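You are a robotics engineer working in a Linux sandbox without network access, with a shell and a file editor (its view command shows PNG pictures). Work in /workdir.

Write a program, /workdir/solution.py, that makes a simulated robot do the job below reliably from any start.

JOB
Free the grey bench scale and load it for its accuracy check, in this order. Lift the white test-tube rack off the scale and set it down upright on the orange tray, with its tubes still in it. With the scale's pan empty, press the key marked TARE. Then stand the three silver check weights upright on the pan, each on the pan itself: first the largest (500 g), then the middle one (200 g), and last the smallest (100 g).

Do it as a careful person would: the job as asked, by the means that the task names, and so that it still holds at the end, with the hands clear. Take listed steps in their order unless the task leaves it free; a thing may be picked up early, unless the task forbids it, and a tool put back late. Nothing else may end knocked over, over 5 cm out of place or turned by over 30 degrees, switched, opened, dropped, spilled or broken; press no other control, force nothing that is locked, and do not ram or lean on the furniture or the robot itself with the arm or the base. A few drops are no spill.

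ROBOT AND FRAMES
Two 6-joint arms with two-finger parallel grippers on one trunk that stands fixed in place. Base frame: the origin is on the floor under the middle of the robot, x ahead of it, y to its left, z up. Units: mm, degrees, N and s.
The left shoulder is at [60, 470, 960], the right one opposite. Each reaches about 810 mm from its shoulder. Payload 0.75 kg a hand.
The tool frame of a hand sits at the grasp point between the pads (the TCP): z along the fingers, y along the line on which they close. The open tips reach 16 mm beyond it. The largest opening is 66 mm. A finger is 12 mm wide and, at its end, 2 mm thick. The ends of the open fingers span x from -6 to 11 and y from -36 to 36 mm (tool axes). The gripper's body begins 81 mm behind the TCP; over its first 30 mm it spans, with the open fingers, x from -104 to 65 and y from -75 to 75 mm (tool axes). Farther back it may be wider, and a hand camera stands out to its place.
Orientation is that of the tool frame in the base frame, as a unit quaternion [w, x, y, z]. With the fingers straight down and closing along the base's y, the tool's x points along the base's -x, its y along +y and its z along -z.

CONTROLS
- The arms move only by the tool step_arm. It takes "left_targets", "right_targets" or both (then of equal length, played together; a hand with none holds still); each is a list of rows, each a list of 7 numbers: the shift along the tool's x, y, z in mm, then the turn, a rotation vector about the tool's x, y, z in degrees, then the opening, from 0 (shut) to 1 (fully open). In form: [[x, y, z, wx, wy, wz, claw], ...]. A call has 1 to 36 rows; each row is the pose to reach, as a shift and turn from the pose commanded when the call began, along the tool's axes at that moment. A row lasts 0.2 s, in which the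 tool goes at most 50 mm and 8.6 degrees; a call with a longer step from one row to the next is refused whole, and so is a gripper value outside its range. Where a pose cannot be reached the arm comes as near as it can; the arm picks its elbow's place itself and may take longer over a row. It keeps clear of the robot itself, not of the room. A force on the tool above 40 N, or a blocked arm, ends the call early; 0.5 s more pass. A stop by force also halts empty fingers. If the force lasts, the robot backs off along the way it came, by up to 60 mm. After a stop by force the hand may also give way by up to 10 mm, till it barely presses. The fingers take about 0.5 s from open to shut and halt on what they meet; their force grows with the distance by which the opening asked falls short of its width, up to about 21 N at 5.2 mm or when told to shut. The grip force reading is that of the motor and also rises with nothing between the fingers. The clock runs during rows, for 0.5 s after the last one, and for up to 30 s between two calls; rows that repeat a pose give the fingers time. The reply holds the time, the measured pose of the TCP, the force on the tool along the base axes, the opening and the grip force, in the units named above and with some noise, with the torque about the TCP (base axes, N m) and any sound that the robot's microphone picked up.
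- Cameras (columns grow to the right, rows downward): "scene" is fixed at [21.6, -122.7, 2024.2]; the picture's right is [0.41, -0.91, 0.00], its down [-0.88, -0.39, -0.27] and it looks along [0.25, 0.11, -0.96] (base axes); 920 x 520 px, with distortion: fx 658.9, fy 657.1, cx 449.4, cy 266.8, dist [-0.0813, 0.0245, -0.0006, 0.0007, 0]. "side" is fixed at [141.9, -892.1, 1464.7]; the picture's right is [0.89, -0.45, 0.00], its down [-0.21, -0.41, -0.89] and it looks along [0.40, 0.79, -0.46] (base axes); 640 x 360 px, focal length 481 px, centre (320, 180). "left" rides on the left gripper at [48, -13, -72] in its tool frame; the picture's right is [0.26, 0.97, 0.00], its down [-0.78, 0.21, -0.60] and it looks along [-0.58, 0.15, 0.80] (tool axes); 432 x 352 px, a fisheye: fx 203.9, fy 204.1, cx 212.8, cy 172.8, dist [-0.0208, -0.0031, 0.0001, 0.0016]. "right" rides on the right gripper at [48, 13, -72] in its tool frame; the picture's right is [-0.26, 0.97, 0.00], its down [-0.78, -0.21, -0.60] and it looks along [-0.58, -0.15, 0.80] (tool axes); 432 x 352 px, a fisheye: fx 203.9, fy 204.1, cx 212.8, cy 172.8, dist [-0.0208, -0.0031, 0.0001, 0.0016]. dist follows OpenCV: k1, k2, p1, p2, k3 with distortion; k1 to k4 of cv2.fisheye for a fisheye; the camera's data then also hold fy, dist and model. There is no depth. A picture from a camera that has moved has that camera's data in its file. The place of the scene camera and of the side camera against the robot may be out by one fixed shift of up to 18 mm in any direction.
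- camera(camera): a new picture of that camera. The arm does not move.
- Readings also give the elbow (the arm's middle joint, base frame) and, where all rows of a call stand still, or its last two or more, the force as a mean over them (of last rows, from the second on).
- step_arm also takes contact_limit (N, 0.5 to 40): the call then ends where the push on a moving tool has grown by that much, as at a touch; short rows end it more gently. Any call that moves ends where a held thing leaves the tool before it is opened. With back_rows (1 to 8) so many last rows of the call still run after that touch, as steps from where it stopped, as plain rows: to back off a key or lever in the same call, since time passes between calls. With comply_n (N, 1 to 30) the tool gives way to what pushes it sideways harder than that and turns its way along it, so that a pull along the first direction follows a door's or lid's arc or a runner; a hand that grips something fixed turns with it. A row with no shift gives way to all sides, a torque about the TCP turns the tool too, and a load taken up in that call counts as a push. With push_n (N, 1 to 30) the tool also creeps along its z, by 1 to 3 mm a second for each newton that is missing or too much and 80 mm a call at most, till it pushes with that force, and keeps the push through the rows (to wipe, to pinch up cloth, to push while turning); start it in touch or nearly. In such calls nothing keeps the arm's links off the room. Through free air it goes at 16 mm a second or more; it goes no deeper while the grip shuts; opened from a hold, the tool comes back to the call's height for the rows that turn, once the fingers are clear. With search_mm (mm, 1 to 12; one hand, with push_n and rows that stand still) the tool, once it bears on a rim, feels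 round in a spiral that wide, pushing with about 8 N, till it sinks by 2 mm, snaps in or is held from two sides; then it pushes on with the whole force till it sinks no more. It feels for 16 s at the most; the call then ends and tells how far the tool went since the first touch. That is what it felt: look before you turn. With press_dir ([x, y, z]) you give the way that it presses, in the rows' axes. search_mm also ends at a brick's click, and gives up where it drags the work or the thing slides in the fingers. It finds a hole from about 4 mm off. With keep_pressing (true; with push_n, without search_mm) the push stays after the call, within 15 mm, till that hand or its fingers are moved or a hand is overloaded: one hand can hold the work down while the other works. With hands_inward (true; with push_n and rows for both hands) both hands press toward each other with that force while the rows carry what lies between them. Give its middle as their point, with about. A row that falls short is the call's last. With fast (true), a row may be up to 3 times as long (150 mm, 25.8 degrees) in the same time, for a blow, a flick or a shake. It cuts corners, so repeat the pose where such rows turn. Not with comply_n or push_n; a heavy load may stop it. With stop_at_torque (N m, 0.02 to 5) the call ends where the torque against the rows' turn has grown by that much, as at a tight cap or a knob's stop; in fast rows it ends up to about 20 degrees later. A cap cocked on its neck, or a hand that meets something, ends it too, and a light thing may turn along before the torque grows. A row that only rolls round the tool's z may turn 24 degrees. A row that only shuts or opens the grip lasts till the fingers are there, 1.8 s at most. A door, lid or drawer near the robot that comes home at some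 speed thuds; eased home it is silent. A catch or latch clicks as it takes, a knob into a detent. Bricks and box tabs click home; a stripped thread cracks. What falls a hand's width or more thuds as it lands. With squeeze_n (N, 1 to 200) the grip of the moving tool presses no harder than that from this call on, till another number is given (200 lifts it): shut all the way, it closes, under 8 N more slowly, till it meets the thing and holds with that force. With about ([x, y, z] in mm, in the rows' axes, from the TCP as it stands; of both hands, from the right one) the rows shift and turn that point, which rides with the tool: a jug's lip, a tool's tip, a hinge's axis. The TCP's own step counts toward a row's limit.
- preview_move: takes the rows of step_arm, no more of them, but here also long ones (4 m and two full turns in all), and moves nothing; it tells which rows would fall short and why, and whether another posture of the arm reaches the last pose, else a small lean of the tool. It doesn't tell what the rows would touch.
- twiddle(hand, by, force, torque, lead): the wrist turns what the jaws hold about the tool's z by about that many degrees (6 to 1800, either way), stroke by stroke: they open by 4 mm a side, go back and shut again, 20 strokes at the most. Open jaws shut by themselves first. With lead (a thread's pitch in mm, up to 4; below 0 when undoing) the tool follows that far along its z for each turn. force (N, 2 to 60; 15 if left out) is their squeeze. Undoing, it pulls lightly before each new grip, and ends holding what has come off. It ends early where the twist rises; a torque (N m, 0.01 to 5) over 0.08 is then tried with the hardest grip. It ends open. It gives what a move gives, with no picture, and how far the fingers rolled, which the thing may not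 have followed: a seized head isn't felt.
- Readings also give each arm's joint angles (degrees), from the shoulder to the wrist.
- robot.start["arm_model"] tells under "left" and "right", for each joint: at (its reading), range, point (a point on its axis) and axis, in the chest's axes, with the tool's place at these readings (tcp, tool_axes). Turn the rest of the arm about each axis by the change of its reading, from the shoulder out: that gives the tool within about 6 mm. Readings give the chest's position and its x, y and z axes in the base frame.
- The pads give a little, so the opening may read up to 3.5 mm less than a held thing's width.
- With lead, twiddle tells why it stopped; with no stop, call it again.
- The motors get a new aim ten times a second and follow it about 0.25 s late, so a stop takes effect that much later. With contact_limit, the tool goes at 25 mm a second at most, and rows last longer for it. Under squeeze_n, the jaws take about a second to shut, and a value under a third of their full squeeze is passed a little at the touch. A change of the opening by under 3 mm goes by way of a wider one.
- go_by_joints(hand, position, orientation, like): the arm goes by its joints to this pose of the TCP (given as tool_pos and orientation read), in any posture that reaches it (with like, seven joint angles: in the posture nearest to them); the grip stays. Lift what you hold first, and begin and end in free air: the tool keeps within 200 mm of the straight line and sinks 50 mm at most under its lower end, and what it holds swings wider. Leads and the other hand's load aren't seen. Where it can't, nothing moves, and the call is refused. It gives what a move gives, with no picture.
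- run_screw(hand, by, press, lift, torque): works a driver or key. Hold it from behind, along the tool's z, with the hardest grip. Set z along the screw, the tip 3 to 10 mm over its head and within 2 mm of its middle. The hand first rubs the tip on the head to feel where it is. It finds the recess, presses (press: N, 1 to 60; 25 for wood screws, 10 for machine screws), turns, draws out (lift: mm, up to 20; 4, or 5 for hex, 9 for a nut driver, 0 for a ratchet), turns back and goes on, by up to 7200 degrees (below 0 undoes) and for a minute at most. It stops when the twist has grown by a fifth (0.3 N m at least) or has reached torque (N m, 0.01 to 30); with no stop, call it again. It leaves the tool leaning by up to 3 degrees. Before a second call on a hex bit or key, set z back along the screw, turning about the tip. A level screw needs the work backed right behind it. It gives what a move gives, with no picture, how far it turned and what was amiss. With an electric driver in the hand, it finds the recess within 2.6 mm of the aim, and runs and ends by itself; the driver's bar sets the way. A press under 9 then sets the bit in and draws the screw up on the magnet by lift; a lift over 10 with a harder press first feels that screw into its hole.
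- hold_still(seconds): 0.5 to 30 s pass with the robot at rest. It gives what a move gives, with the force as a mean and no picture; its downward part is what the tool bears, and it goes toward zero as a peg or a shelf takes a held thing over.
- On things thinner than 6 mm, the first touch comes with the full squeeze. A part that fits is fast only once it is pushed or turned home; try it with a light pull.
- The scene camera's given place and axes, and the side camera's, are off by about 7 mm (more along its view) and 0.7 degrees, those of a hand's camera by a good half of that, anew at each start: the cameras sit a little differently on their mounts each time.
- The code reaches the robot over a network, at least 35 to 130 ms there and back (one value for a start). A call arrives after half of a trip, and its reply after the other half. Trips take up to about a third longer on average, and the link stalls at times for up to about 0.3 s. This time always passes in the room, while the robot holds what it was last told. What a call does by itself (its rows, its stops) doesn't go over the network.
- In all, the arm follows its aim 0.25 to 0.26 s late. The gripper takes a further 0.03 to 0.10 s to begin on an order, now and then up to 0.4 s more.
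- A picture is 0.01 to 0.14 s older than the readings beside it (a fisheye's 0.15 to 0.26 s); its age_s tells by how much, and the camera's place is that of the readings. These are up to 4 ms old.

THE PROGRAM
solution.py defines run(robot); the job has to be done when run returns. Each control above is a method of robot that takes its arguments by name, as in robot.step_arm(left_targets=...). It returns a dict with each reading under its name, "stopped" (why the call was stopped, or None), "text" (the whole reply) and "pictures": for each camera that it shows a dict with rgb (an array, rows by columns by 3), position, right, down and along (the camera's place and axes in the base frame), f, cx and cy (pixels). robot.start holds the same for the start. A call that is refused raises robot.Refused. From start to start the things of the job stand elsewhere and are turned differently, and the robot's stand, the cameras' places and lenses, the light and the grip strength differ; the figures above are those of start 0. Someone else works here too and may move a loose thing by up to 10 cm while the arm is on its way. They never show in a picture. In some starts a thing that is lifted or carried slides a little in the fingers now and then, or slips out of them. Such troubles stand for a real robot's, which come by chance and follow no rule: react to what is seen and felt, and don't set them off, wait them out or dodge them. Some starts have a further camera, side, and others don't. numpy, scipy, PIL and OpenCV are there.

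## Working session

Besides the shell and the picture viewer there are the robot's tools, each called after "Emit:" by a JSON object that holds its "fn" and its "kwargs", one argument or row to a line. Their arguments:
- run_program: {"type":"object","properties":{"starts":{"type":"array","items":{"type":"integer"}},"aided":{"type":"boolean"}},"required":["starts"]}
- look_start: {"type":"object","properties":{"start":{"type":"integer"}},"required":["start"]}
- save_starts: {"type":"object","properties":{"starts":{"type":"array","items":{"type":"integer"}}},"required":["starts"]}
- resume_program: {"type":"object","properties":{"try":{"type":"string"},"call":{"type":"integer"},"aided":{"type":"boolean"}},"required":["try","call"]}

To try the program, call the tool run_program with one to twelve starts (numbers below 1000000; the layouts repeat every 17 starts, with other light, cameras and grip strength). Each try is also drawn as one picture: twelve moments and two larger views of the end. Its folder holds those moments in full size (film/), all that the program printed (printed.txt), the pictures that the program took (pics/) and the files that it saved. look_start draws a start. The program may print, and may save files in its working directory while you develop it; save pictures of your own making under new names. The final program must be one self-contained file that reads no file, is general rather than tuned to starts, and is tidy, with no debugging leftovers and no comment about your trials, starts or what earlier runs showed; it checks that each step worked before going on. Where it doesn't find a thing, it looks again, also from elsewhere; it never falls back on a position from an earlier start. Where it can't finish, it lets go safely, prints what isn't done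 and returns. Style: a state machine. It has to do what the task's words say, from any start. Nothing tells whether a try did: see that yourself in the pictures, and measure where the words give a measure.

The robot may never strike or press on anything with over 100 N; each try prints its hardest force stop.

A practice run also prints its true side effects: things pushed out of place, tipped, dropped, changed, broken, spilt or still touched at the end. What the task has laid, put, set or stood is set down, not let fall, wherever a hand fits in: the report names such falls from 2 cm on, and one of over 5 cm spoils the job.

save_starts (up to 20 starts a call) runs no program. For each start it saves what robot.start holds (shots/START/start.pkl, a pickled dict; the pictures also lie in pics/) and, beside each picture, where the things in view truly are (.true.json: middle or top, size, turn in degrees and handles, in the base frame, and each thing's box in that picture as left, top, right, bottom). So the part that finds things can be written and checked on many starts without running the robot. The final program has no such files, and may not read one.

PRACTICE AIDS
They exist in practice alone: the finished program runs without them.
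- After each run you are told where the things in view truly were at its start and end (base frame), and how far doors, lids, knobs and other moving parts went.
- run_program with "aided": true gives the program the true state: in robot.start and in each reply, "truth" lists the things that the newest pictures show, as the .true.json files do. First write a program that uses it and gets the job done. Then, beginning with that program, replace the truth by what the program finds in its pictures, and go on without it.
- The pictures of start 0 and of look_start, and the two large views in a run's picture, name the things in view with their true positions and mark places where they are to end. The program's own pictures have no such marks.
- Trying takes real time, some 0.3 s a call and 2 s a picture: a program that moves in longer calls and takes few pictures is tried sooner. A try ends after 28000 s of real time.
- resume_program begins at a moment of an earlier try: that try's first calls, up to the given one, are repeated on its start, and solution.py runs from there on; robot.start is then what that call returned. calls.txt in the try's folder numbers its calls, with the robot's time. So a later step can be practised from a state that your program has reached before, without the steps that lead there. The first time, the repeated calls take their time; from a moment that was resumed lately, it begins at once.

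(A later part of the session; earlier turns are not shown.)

View /workdir/dev/m0.png

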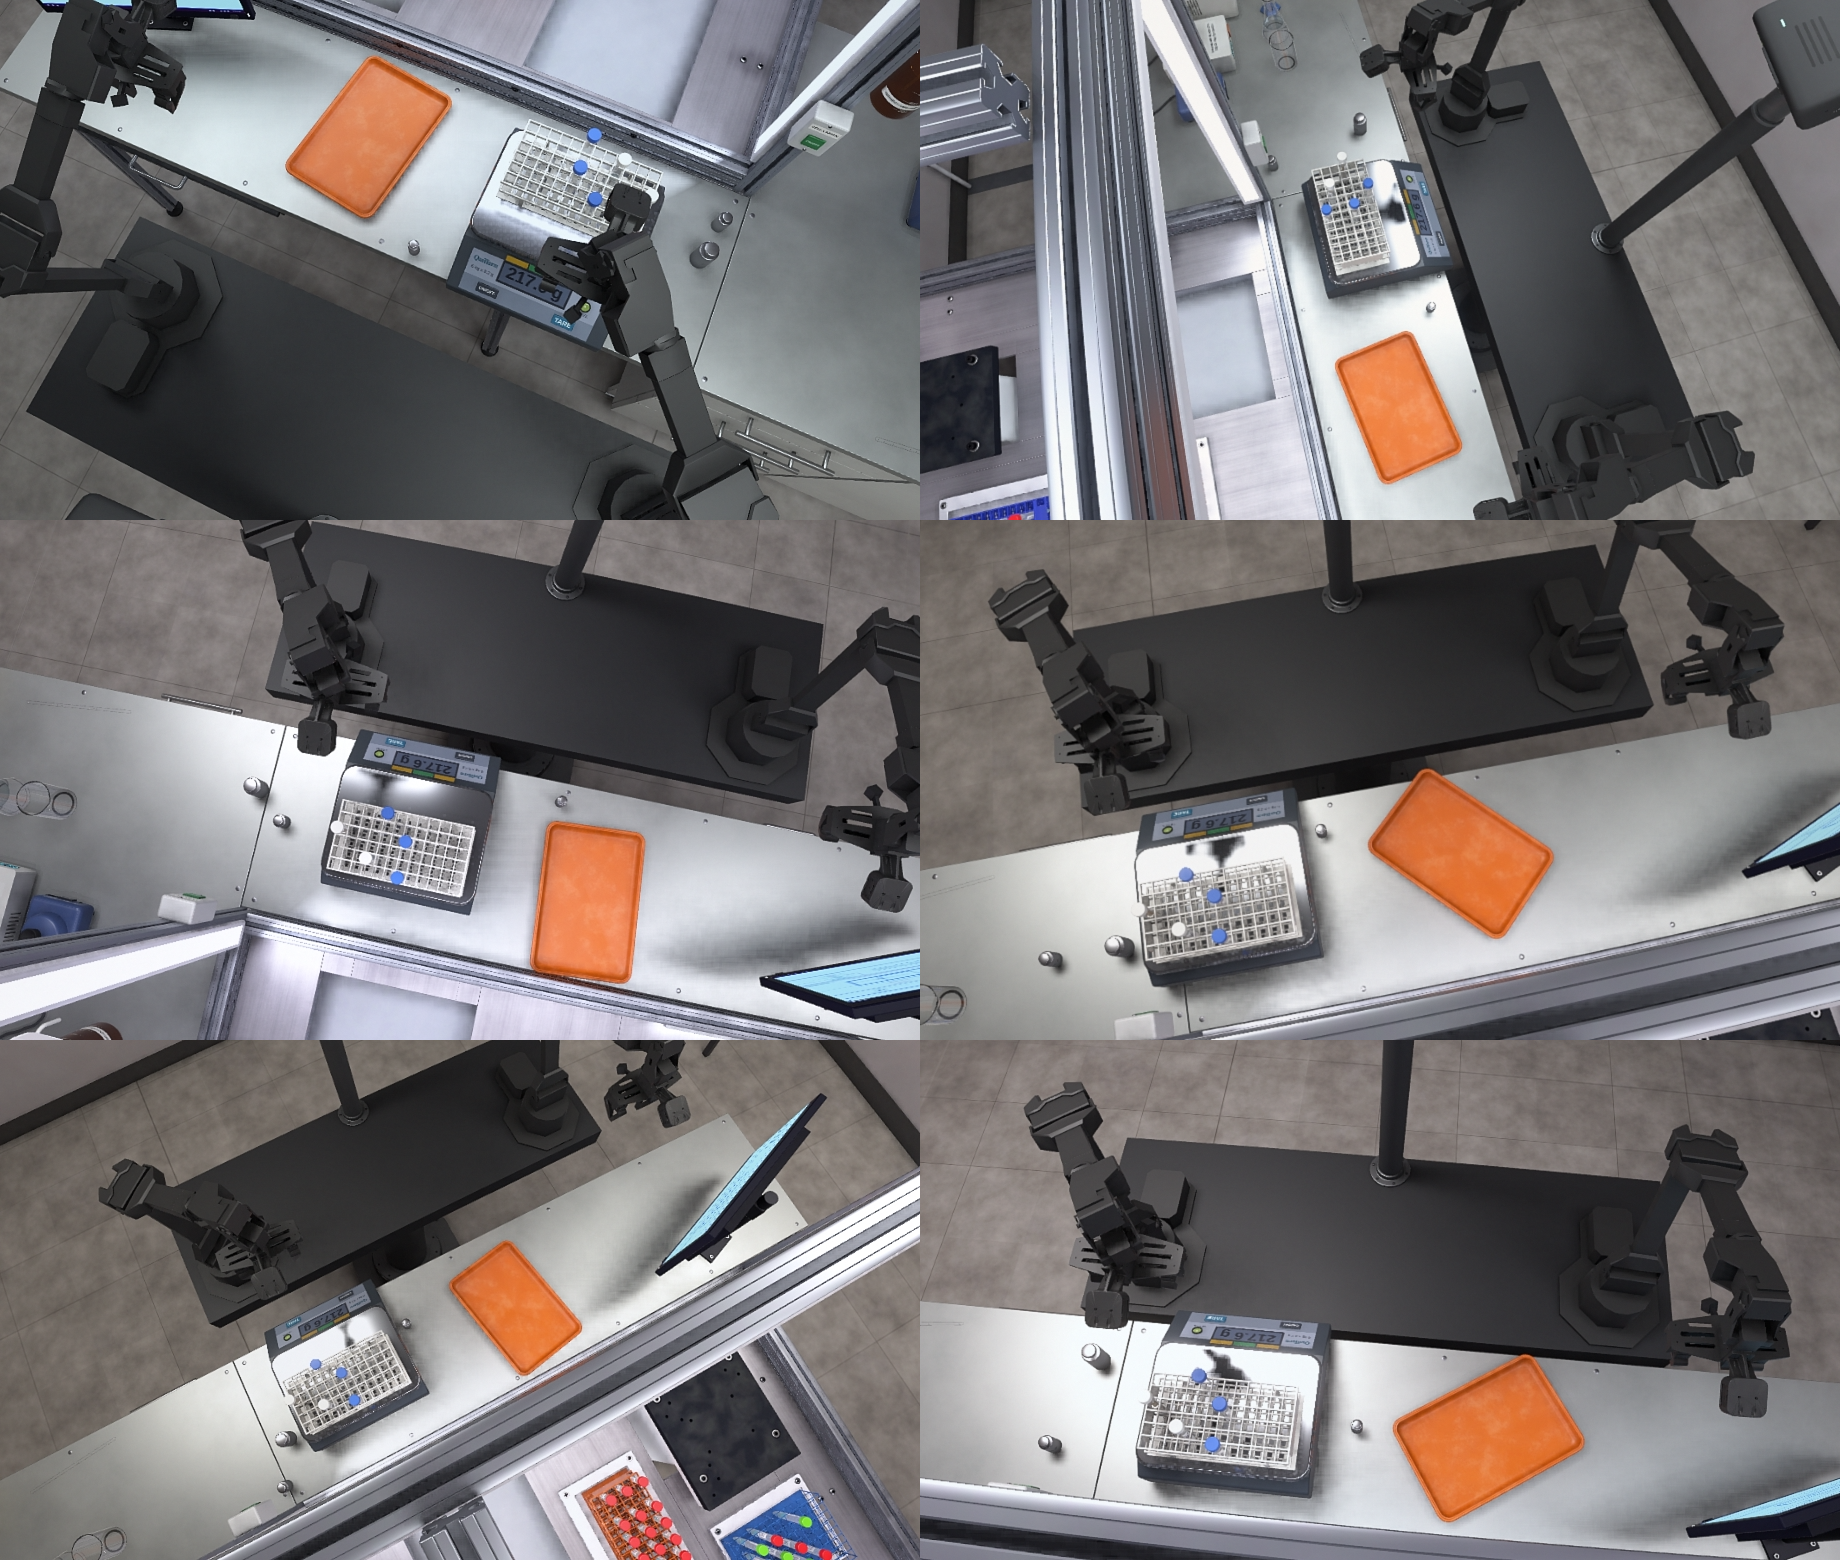

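View /workdir/dev/m1.png

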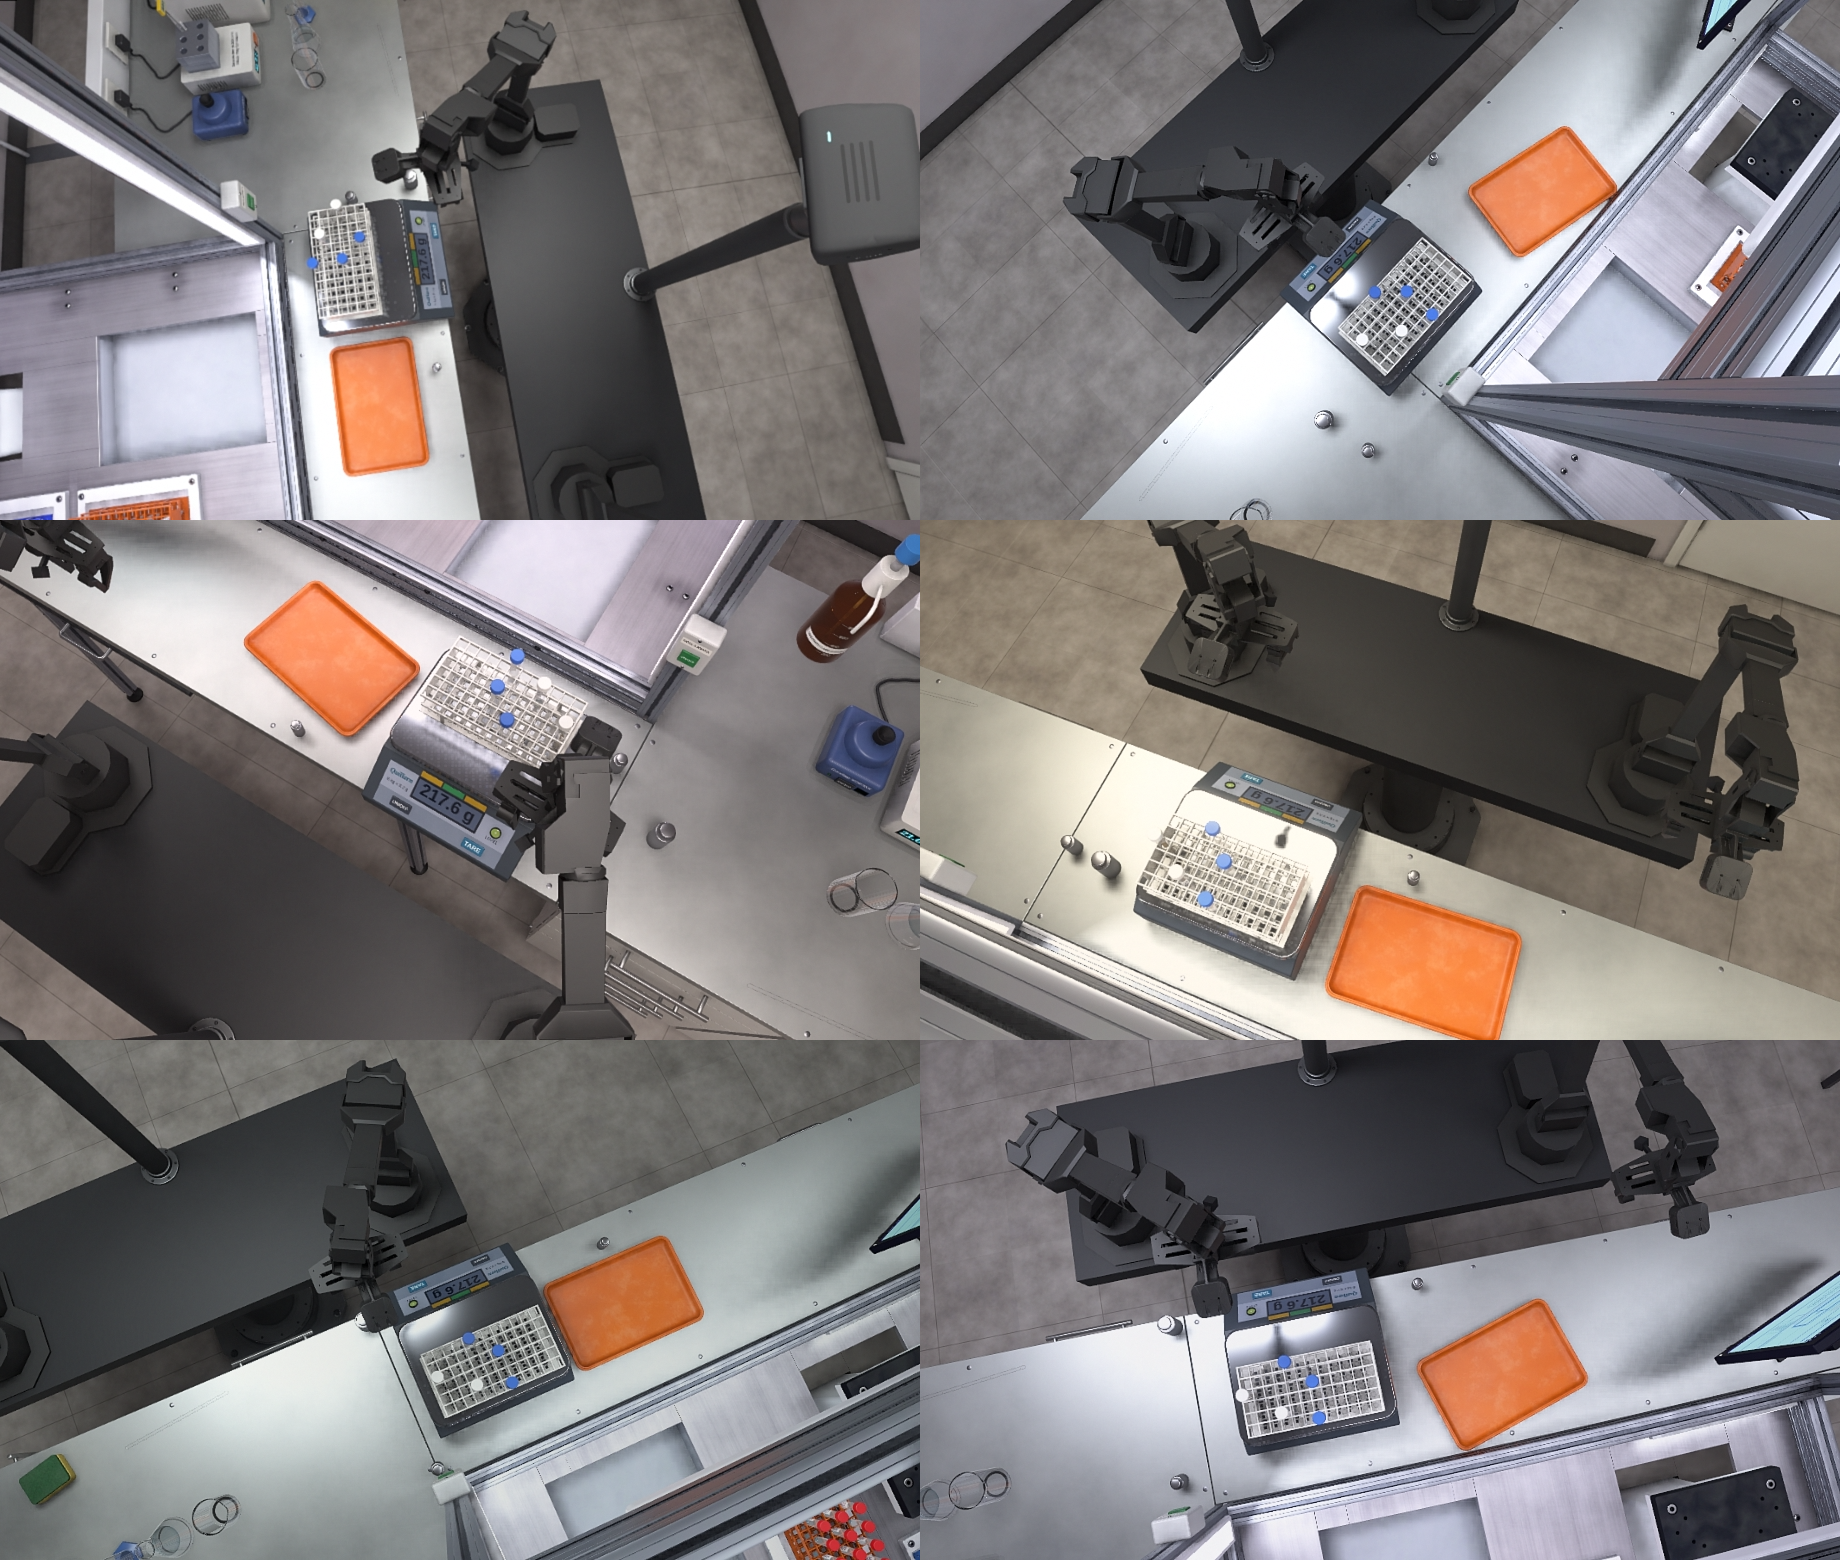

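View /workdir/dev/m2.png

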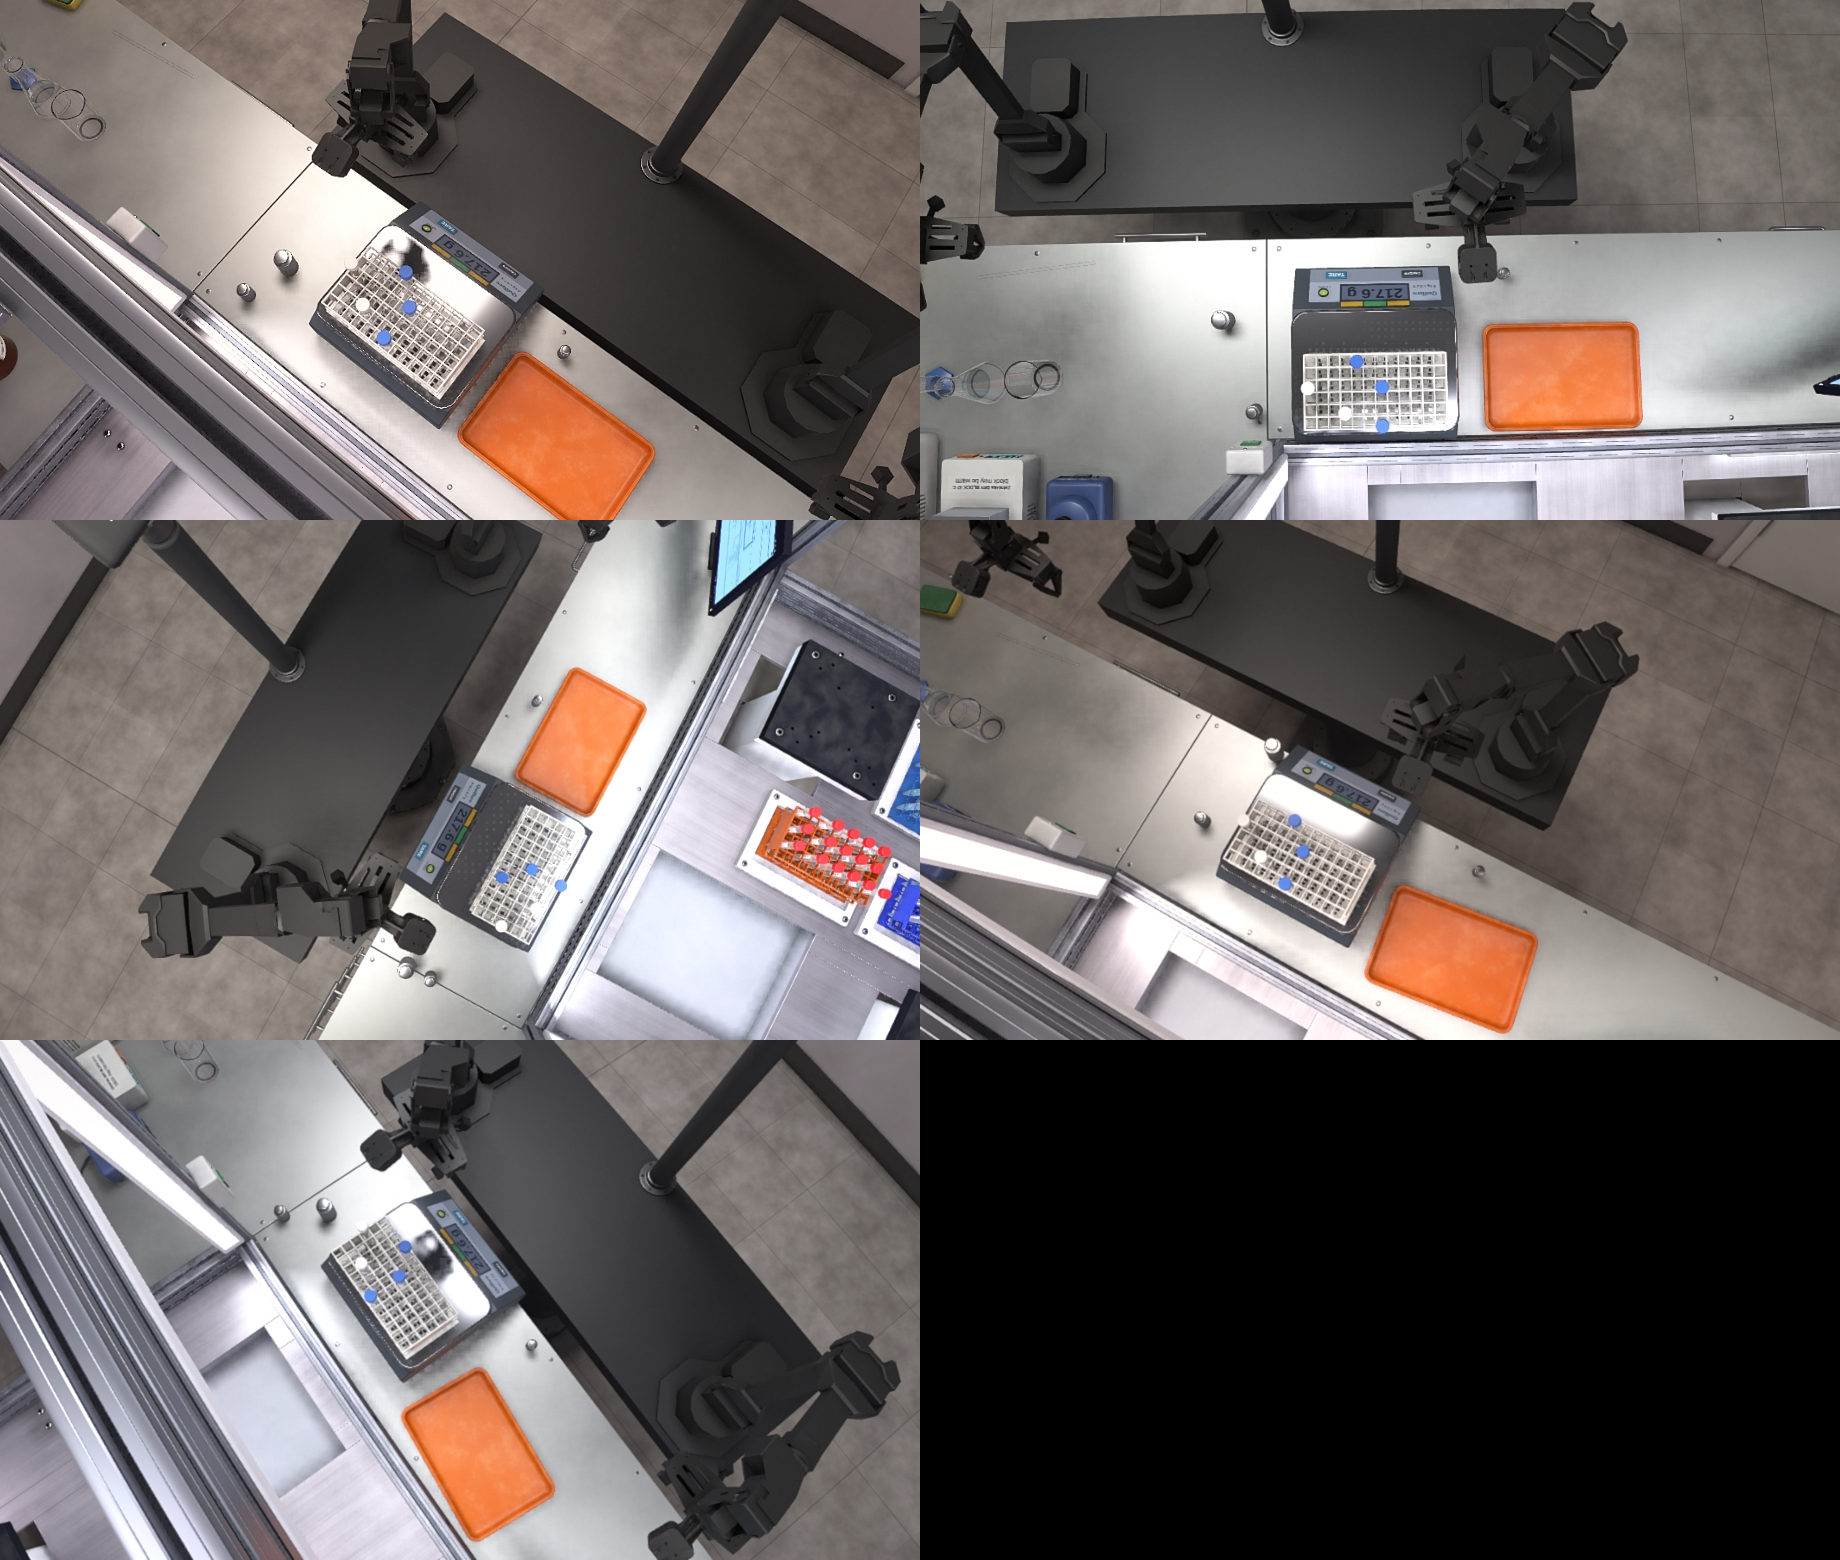

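```bash
cd /workdir; python3 - <<'E'
from PIL import Image
import json
im=Image.new('RGB',(1800,1200))
k=0
for s in [0,2,5,9,12,13]:
    d=json.load(open(f'shots/{s}/pics/000_side.true.json'))
    b=[t for t in d['things'] if t['name']=='test-tube rack']
    if not b or 'box' not in b[0]: continue
    b=b[0]['box']; cx=(b[0]+b[2])/2; cy=(b[1]+b[3])/2
    I=Image.open(f'shots/{s}/pics/000_side.png').crop((cx-100,cy-100,cx+100,cy+100)).resize((600,600),Image.LANCZOS)
    im.paste(I,((k%3)*600,(k//3)*600)); k+=1
im.save('dev/a.png')
E
```

```text
(no output)
```

View /workdir/dev/a.png

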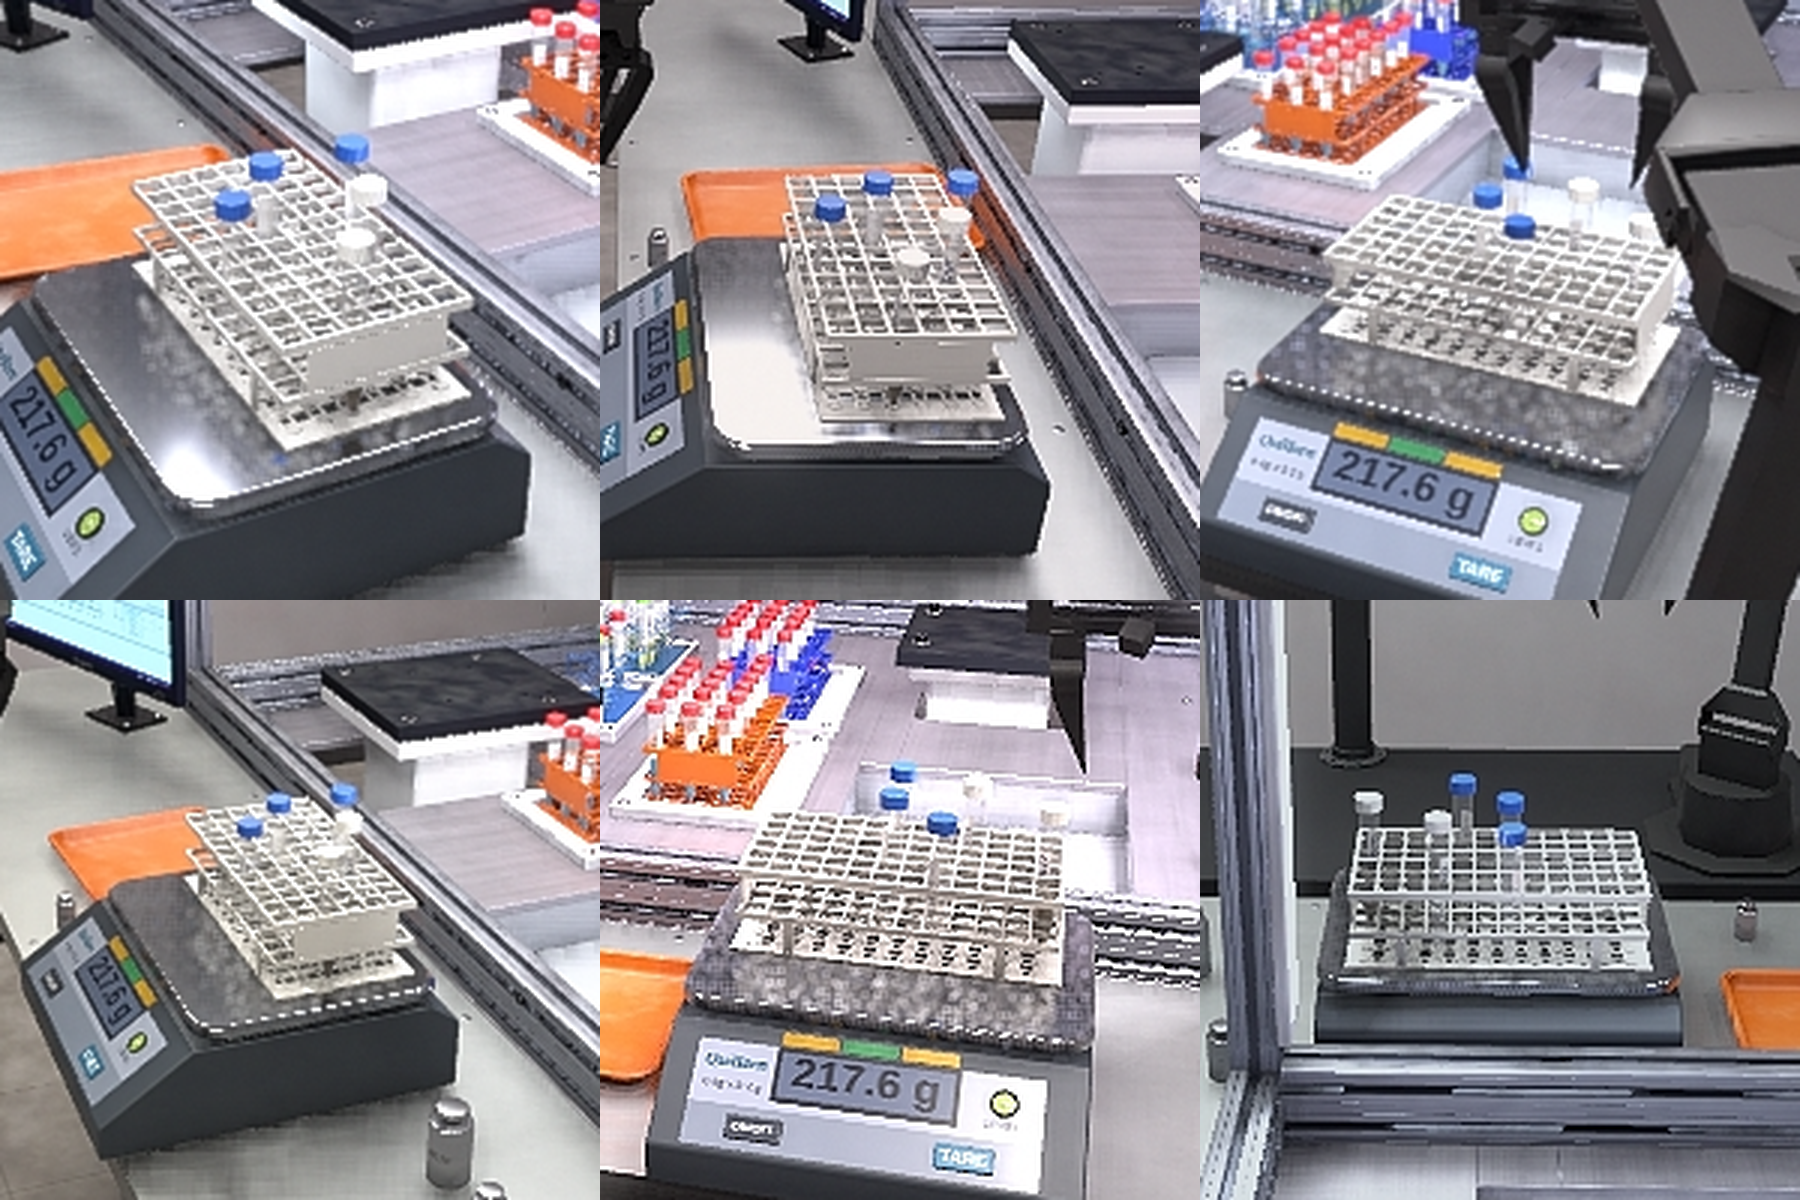

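```bash
cd /workdir; cat > solution.py <<'E'
import os, sys, time, numpy as np
from scipy.spatial.transform import Rotation as Rot
def quat(R):
    q=Rot.from_matrix(R).as_quat(); return [float(q[3]),*map(float,q[:3])]
def tool(az,pitch,roll=0):
    a,p=np.radians([az,pitch])
    z=np.array([np.cos(a)*np.cos(p),np.sin(a)*np.cos(p),-np.sin(p)]); y=np.array([-np.sin(a),np.cos(a),0])
    return np.c_[np.cross(y,z),y,z]@Rot.from_euler('z',roll,degrees=True).as_matrix()
def run(robot):
    print(os.getcwd(), os.listdir('.'), os.path.exists('/workdir/dev'), sys.version, os.cpu_count())
    print([m for m in dir(robot) if not m.startswith('_')])
    print(robot.start.keys())
    t=time.time()
    r=robot.step_arm(right_targets=[[0,0,-10,0,0,0,1]])
    print(time.time()-t, r.keys(), list(r['pictures']), r['text'])
    t=time.time()
    r=robot.camera(camera='right'); print(time.time()-t, r.keys(), list(r['pictures']), r['text'])
    r=robot.preview_move(right_targets=[[-400,0,0,0,0,0,1]]); print(r.keys(), r['text'])
    def go(h,p,R,cams):
        try:
            r=robot.go_by_joints(hand=h,position=list(map(float,p)),orientation=quat(R))
        except robot.Refused as e:
            print('refused',e); return
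        print(p,quat(R),r[h+'_tool_pos'],r[h+'_orientation'],r[h+'_joint angles'],r[h+'_force'],r['clock'],r['stopped'])
        for c in cams: robot.camera(camera=c)
    go('right',[460,-250,1130],tool(20,80),['right','side'])
    go('right',[470,-340,1110],tool(90,55),['right','side'])
    go('right',[470,-340,1110],tool(90,55,90),['right','side'])
    go('right',[400,-330,1200],tool(20,80),[])
    go('left',[480,40,1130],tool(-70,40),['left'])
    go('left',[510,20,1060],tool(-90,35),['left','side'])
    go('left',[510,20,1100],tool(-90,35,90),['left','side','scene'])
E
```

```text
(no output)
```

Emit:
{"fn": "run_program", "kwargs": {
  "starts": [12],
  "aided": true
}}

```text
start 12: the program ran to its end; ended at 14 s after 22 calls; force stops 0; side effects: none; picture: runs/002_start12/film.png
truly, at the start (base frame, mm): test-tube rack middle [410.0, -185.0, 997.0], turned -180.0 degrees; orange tray middle [400.0, 145.0, 859.0], turned 0.0 degrees; tare key middle [200.0, -254.0, 902.0], slid to -0.0 (shut 0.0, open 2.0); large check weight middle [441.0, -461.0, 884.0], turned 131.0 degrees; scale pan top [380.0, -185.0, 961.0], turned -90.0 degrees; middle check weight middle [532.0, -485.0, 875.0], turned 105.0 degrees; small check weight middle [255.0, 61.0, 870.0], turned 5.0 degrees; tube cap middle [400.0, -294.0, 1079.0], turned -135.0 degrees; tube cap middle [358.0, -215.0, 1079.0], turned -133.0 degrees; waste tube middle [400.0, -294.0, 1024.0], turned -135.0 degrees; empty tube middle [358.0, -215.0, 1024.0], turned -133.0 degrees; tube cap middle [441.0, -235.0, 1079.0], turned 134.0 degrees; tube cap middle [400.0, -175.0, 1079.0], turned 152.0 degrees; balance tube middle [441.0, -235.0, 1024.0], turned 134.0 degrees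; empty tube middle [400.0, -175.0, 1024.0], turned 152.0 degrees; tube cap middle [462.0, -175.0, 1079.0], turned 130.0 degrees
truly, at the end (base frame, mm): test-tube rack middle [410.0, -185.0, 997.0], turned -180.0 degrees; orange tray middle [400.0, 145.0, 859.0], turned 0.0 degrees; tare key middle [200.0, -254.0, 902.0], slid to -0.0 (shut 0.0, open 2.0); large check weight middle [441.0, -461.0, 884.0], turned 131.0 degrees; scale pan top [380.0, -185.0, 961.0], turned -90.0 degrees; middle check weight middle [532.0, -485.0, 875.0], turned 105.0 degrees; small check weight middle [255.0, 61.0, 870.0], turned 5.0 degrees; tube cap middle [400.0, -294.0, 1079.0], turned -135.0 degrees; tube cap middle [441.0, -235.0, 1079.0], turned 134.0 degrees; tube cap middle [358.0, -215.0, 1079.0], turned -133.0 degrees; waste tube middle [400.0, -294.0, 1024.0], turned -135.0 degrees; tube cap middle [400.0, -175.0, 1079.0], turned 152.0 degrees; balance tube middle [441.0, -235.0, 1024.0], turned 134.0 degrees; tube cap middle [462.0, -175.0, 1079.0], turned 130.0 degrees; empty tube middle [462.0, -175.0, 1024.0], turned 130.0 degrees; empty tube middle [358.0, -215.0, 1024.0], turned -133.0 degrees
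truly, parts that move: tare key slides from 0 (shut) to 2 (open) mm: -0 at the start, -0 to -0 on the way, -0 at the end
inger_force: 0.0
left_joint angles: [0.1, -17.6, 0.0, 84.3, -0.1, 113.6, 0.1]
left_elbow: [26.7, 473.0, 1263.2]
right_tool_pos: [244.5, -339.2, 1196.4]
right_orientation: [0.001, -0.002, 1.0, 0.0]
right_force: [-5.4, -4.9, -11.5]
right_moment: [0.2, -0.32, -0.07]
right_grip_width: 66.0
right_finger_force: 0.1
right_joint angles: [35.3, -19.3, 0.0, 82.9, 0.0, 116.4, 35.1]
right_elbow: [24.4, -495.5, 1262.6]
right joints allow a turn about the tool's z of: [140.0, -210.0]
chest position: [0.0, -0.1, 960.0]
chest axes: [[1.0, 0.0, 0.0], [0.0, 1.0, 0.0], [0.0, 0.0, 1.0]]
1.233370065689087 dict_keys(['stopped', 'text', 'taken', 'truth', 'pictures']) ['right'] taken
dict_keys(['stopped', 'text', 'right hand would fall short', 'truth', 'pictures']) right hand would fall short: row 1 (row 1: joint 5 at its end (1 is at the shoulder); short by 205.0 mm and 0.0 degrees; no clear posture reaches the last pose from here)
[460, -250, 1130] [0.08583165117743134, -0.17298739392508947, 0.981060262190407, 0.015134435901338629] [456.4, -249.9, 1124.4] [0.076, -0.171, 0.982, 0.012] [29.8, 15.3, 0.0, 57.5, -1.7, 98.5, 9.5] [-15.1, -8.0, -8.3] 2.4 None
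[470, -340, 1110] [0.2126311099715939, -0.6743797232066278, 0.6743797232066279, 0.2126311099715939] [474.5, -340.0, 1092.6] [0.193, -0.669, 0.681, 0.224] [2.3, 12.4, 0.0, 74.3, 34.5, 93.5, -84.6] [18.9, 1.4, 5.4] 4.6 None
[470, -340, 1110] [4.259151009599484e-17, -7.668469149393804e-17, 0.9537169507482268, 0.3007057995042731] [474.1, -340.3, 1092.8] [-0.019, 0.005, 0.955, 0.297] [2.2, 12.2, 0.0, 74.6, 34.7, 93.3, 4.8] [8.3, 0.1, -2.2] 6.7 None
[400, -330, 1200] [0.08583165117743134, -0.17298739392508947, 0.981060262190407, 0.015134435901338629] [407.0, -327.4, 1183.8] [0.067, -0.171, 0.983, 0.013] [22.4, 3.1, 0.0, 62.2, -0.2, 106.9, 2.6] [1.7, 0.3, -7.8] 8.3 None
[480, 40, 1130] [0.34618861305875415, 0.5198367907256845, 0.7424038765061041, -0.24240387650610404] [479.6, 42.7, 1119.1] [0.333, 0.52, 0.75, -0.238] [37.8, 22.5, 0.0, 60.3, 28.5, 57.2, -38.5] [-16.9, 14.1, -8.7] 10.2 None
[510, 20, 1060] [0.32650557562197685, 0.6272113751262499, 0.62721137512625, -0.32650557562197685] [509.3, 21.0, 1049.0] [0.317, 0.626, 0.635, -0.323] [32.6, 38.8, 0.0, 49.1, 48.4, 65.8, -66.8] [-26.3, 16.1, -7.7] 11.5 None
[510, 20, 1100] [0.4617486132350339, 0.8870108331782217, 1.2563485945015896e-16, -3.712742017000176e-17] [509.9, 19.4, 1089.7] [0.457, 0.889, 0.007, -0.009] [32.5, 41.0, 0.0, 37.8, 46.5, 72.1, -149.6] [-27.5, 16.5, -11.4] 13.5 None
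```

```bash
cd /workdir; ls runs runs/002_start12 runs/002_start12/*/; head -c 1500 runs/002_start12/printed.txt; echo; cut -c1-200 runs/002_start12/calls.txt
```

```text
runs:
002_start12

runs/002_start12:
calls.txt
film
film.png
pics
printed.txt
solution.py

runs/002_start12/film/:
00_0s.png
01_0s.png
02_7s.png
03_7s.png
04_7s.png
05_13s.png
06_13s.png
07_14s.png
08_14s.png
09_14s.png
10_14s.png
11_14s.png

runs/002_start12/pics/:
000_left.json
000_left.png
000_right.json
000_right.png
000_scene.json
000_scene.png
000_side.json
000_side.png
002_right.json
002_right.png
005_right.json
005_right.png
006_side.json
006_side.png
008_right.json
008_right.png
009_side.json
009_side.png
012_right.json
012_right.png
013_side.json
013_side.png
016_left.json
016_left.png
018_left.json
018_left.png
019_side.json
019_side.png
022_left.json
022_left.png
023_side.json
023_side.png
024_scene.json
024_scene.png
/workdir/runs/002_start12 ['.link', 'solution.py', 'printed.txt', 'pics'] True 3.13.15 (main, Aug  5 2026, 12:25:43) [GCC 15.3.0] 2
['Refused', 'start']
dict_keys(['stopped', 'text', 'clock', 'left_tool_pos', 'left_orientation', 'left_force', 'left_moment', 'left_grip_width', 'left_finger_force', 'left_joint angles', 'left_elbow', 'right_tool_pos', 'right_orientation', 'right_force', 'right_moment', 'right_grip_width', 'right_finger_force', 'right_joint angles', 'right_elbow', 'chest position', 'chest axes', 'truth', 'pictures', 'arm_model'])
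0.767524003982544 dict_keys(['stopped', 'text', 'clock', 'left_tool_pos', 'left_orientation', 'left_force', 'left_moment', 'left_grip_width', 'left_finger_force', 'left_joint angles', 'left_elbow', 'right_tool_pos', 'right_orientation', 'right_force', 'right_moment', 'right_grip_width', 'right_finger_force', 'right_joint angles', 'right_elbow', "right joints allow a turn about the tool's z of", 'chest position', 'chest axes', 'truth', 'pictures']) [] clock: 0.8
left_tool_pos: [300.6, 470.1, 1182.7]
left_orientation: [-0.003, -0.001, 1.0, 0.001]
left_force: [1.2, -0.7, 1.6]
left_moment: [0.07, -0.05, 0.06]
left_grip_width: 65.7
left_finger_force: 0.0
left_joint angles: [0.1, -17.6, 0.0, 84.3, -0.1, 113.6, 0.1]
left_elbow: [26.7, 473.0, 1263.2]
right_tool_pos: [244.5, -339.2, 1196.4]
right_orientation: [0.001, -0.002, 1.0, 0.0]
right_force: [-5.4, -4.9, -11.5]
right_moment: [0.2, -0.32, -0.07]
right_grip_width: 66.0
right_finger_force: 0.1
1 0.8 s step_arm
2 0.9 s camera
3 1.0 s preview_move
4 2.4 s go_by_joints
5 2.5 s camera
6 2.6 s camera
7 4.6 s go_by_joints
8 4.7 s camera
9 4.7 s camera
10 6.7 s go_by_joints
11 6.8 s camera
12 6.8 s camera
13 8.3 s go_by_joints
14 10.2 s go_by_joints
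15 10.3 s camera
16 11.5 s go_by_joints
17 11.5 s camera
18 11.6 s camera
19 13.5 s go_by_joints
20 13.5 s camera
21 13.6 s camera
22 13.7 s camera
```

```bash
cd /workdir; cat > dev/mont.py <<'E'
import sys
from PIL import Image, ImageDraw
def mont(files,out,cols=3,w=600):
    ims=[Image.open(f).convert('RGB') for f in files]
    ims=[i.resize((w,int(i.height*w/i.width)),Image.LANCZOS) for i in ims]
    h=max(i.height for i in ims); rows=(len(ims)+cols-1)//cols
    im=Image.new('RGB',(w*min(cols,len(ims)),h*rows))
    for k,i in enumerate(ims):
        ImageDraw.Draw(i).text((3,3),files[k].split('/')[-1],fill=(255,255,0))
        im.paste(i,((k%cols)*w,(k//cols)*h))
    im.save(out)
if __name__=='__main__':
    mont(sys.argv[3:],'/workdir/dev/a.png',int(sys.argv[1]),int(sys.argv[2]))
E
cd runs/002_start12/pics; python3 /workdir/dev/mont.py 3 640 005_right.png 008_right.png 012_right.png 016_left.png 018_left.png 022_left.png 009_side.png 019_side.png 023_side.png
```

```text
(no output)
```

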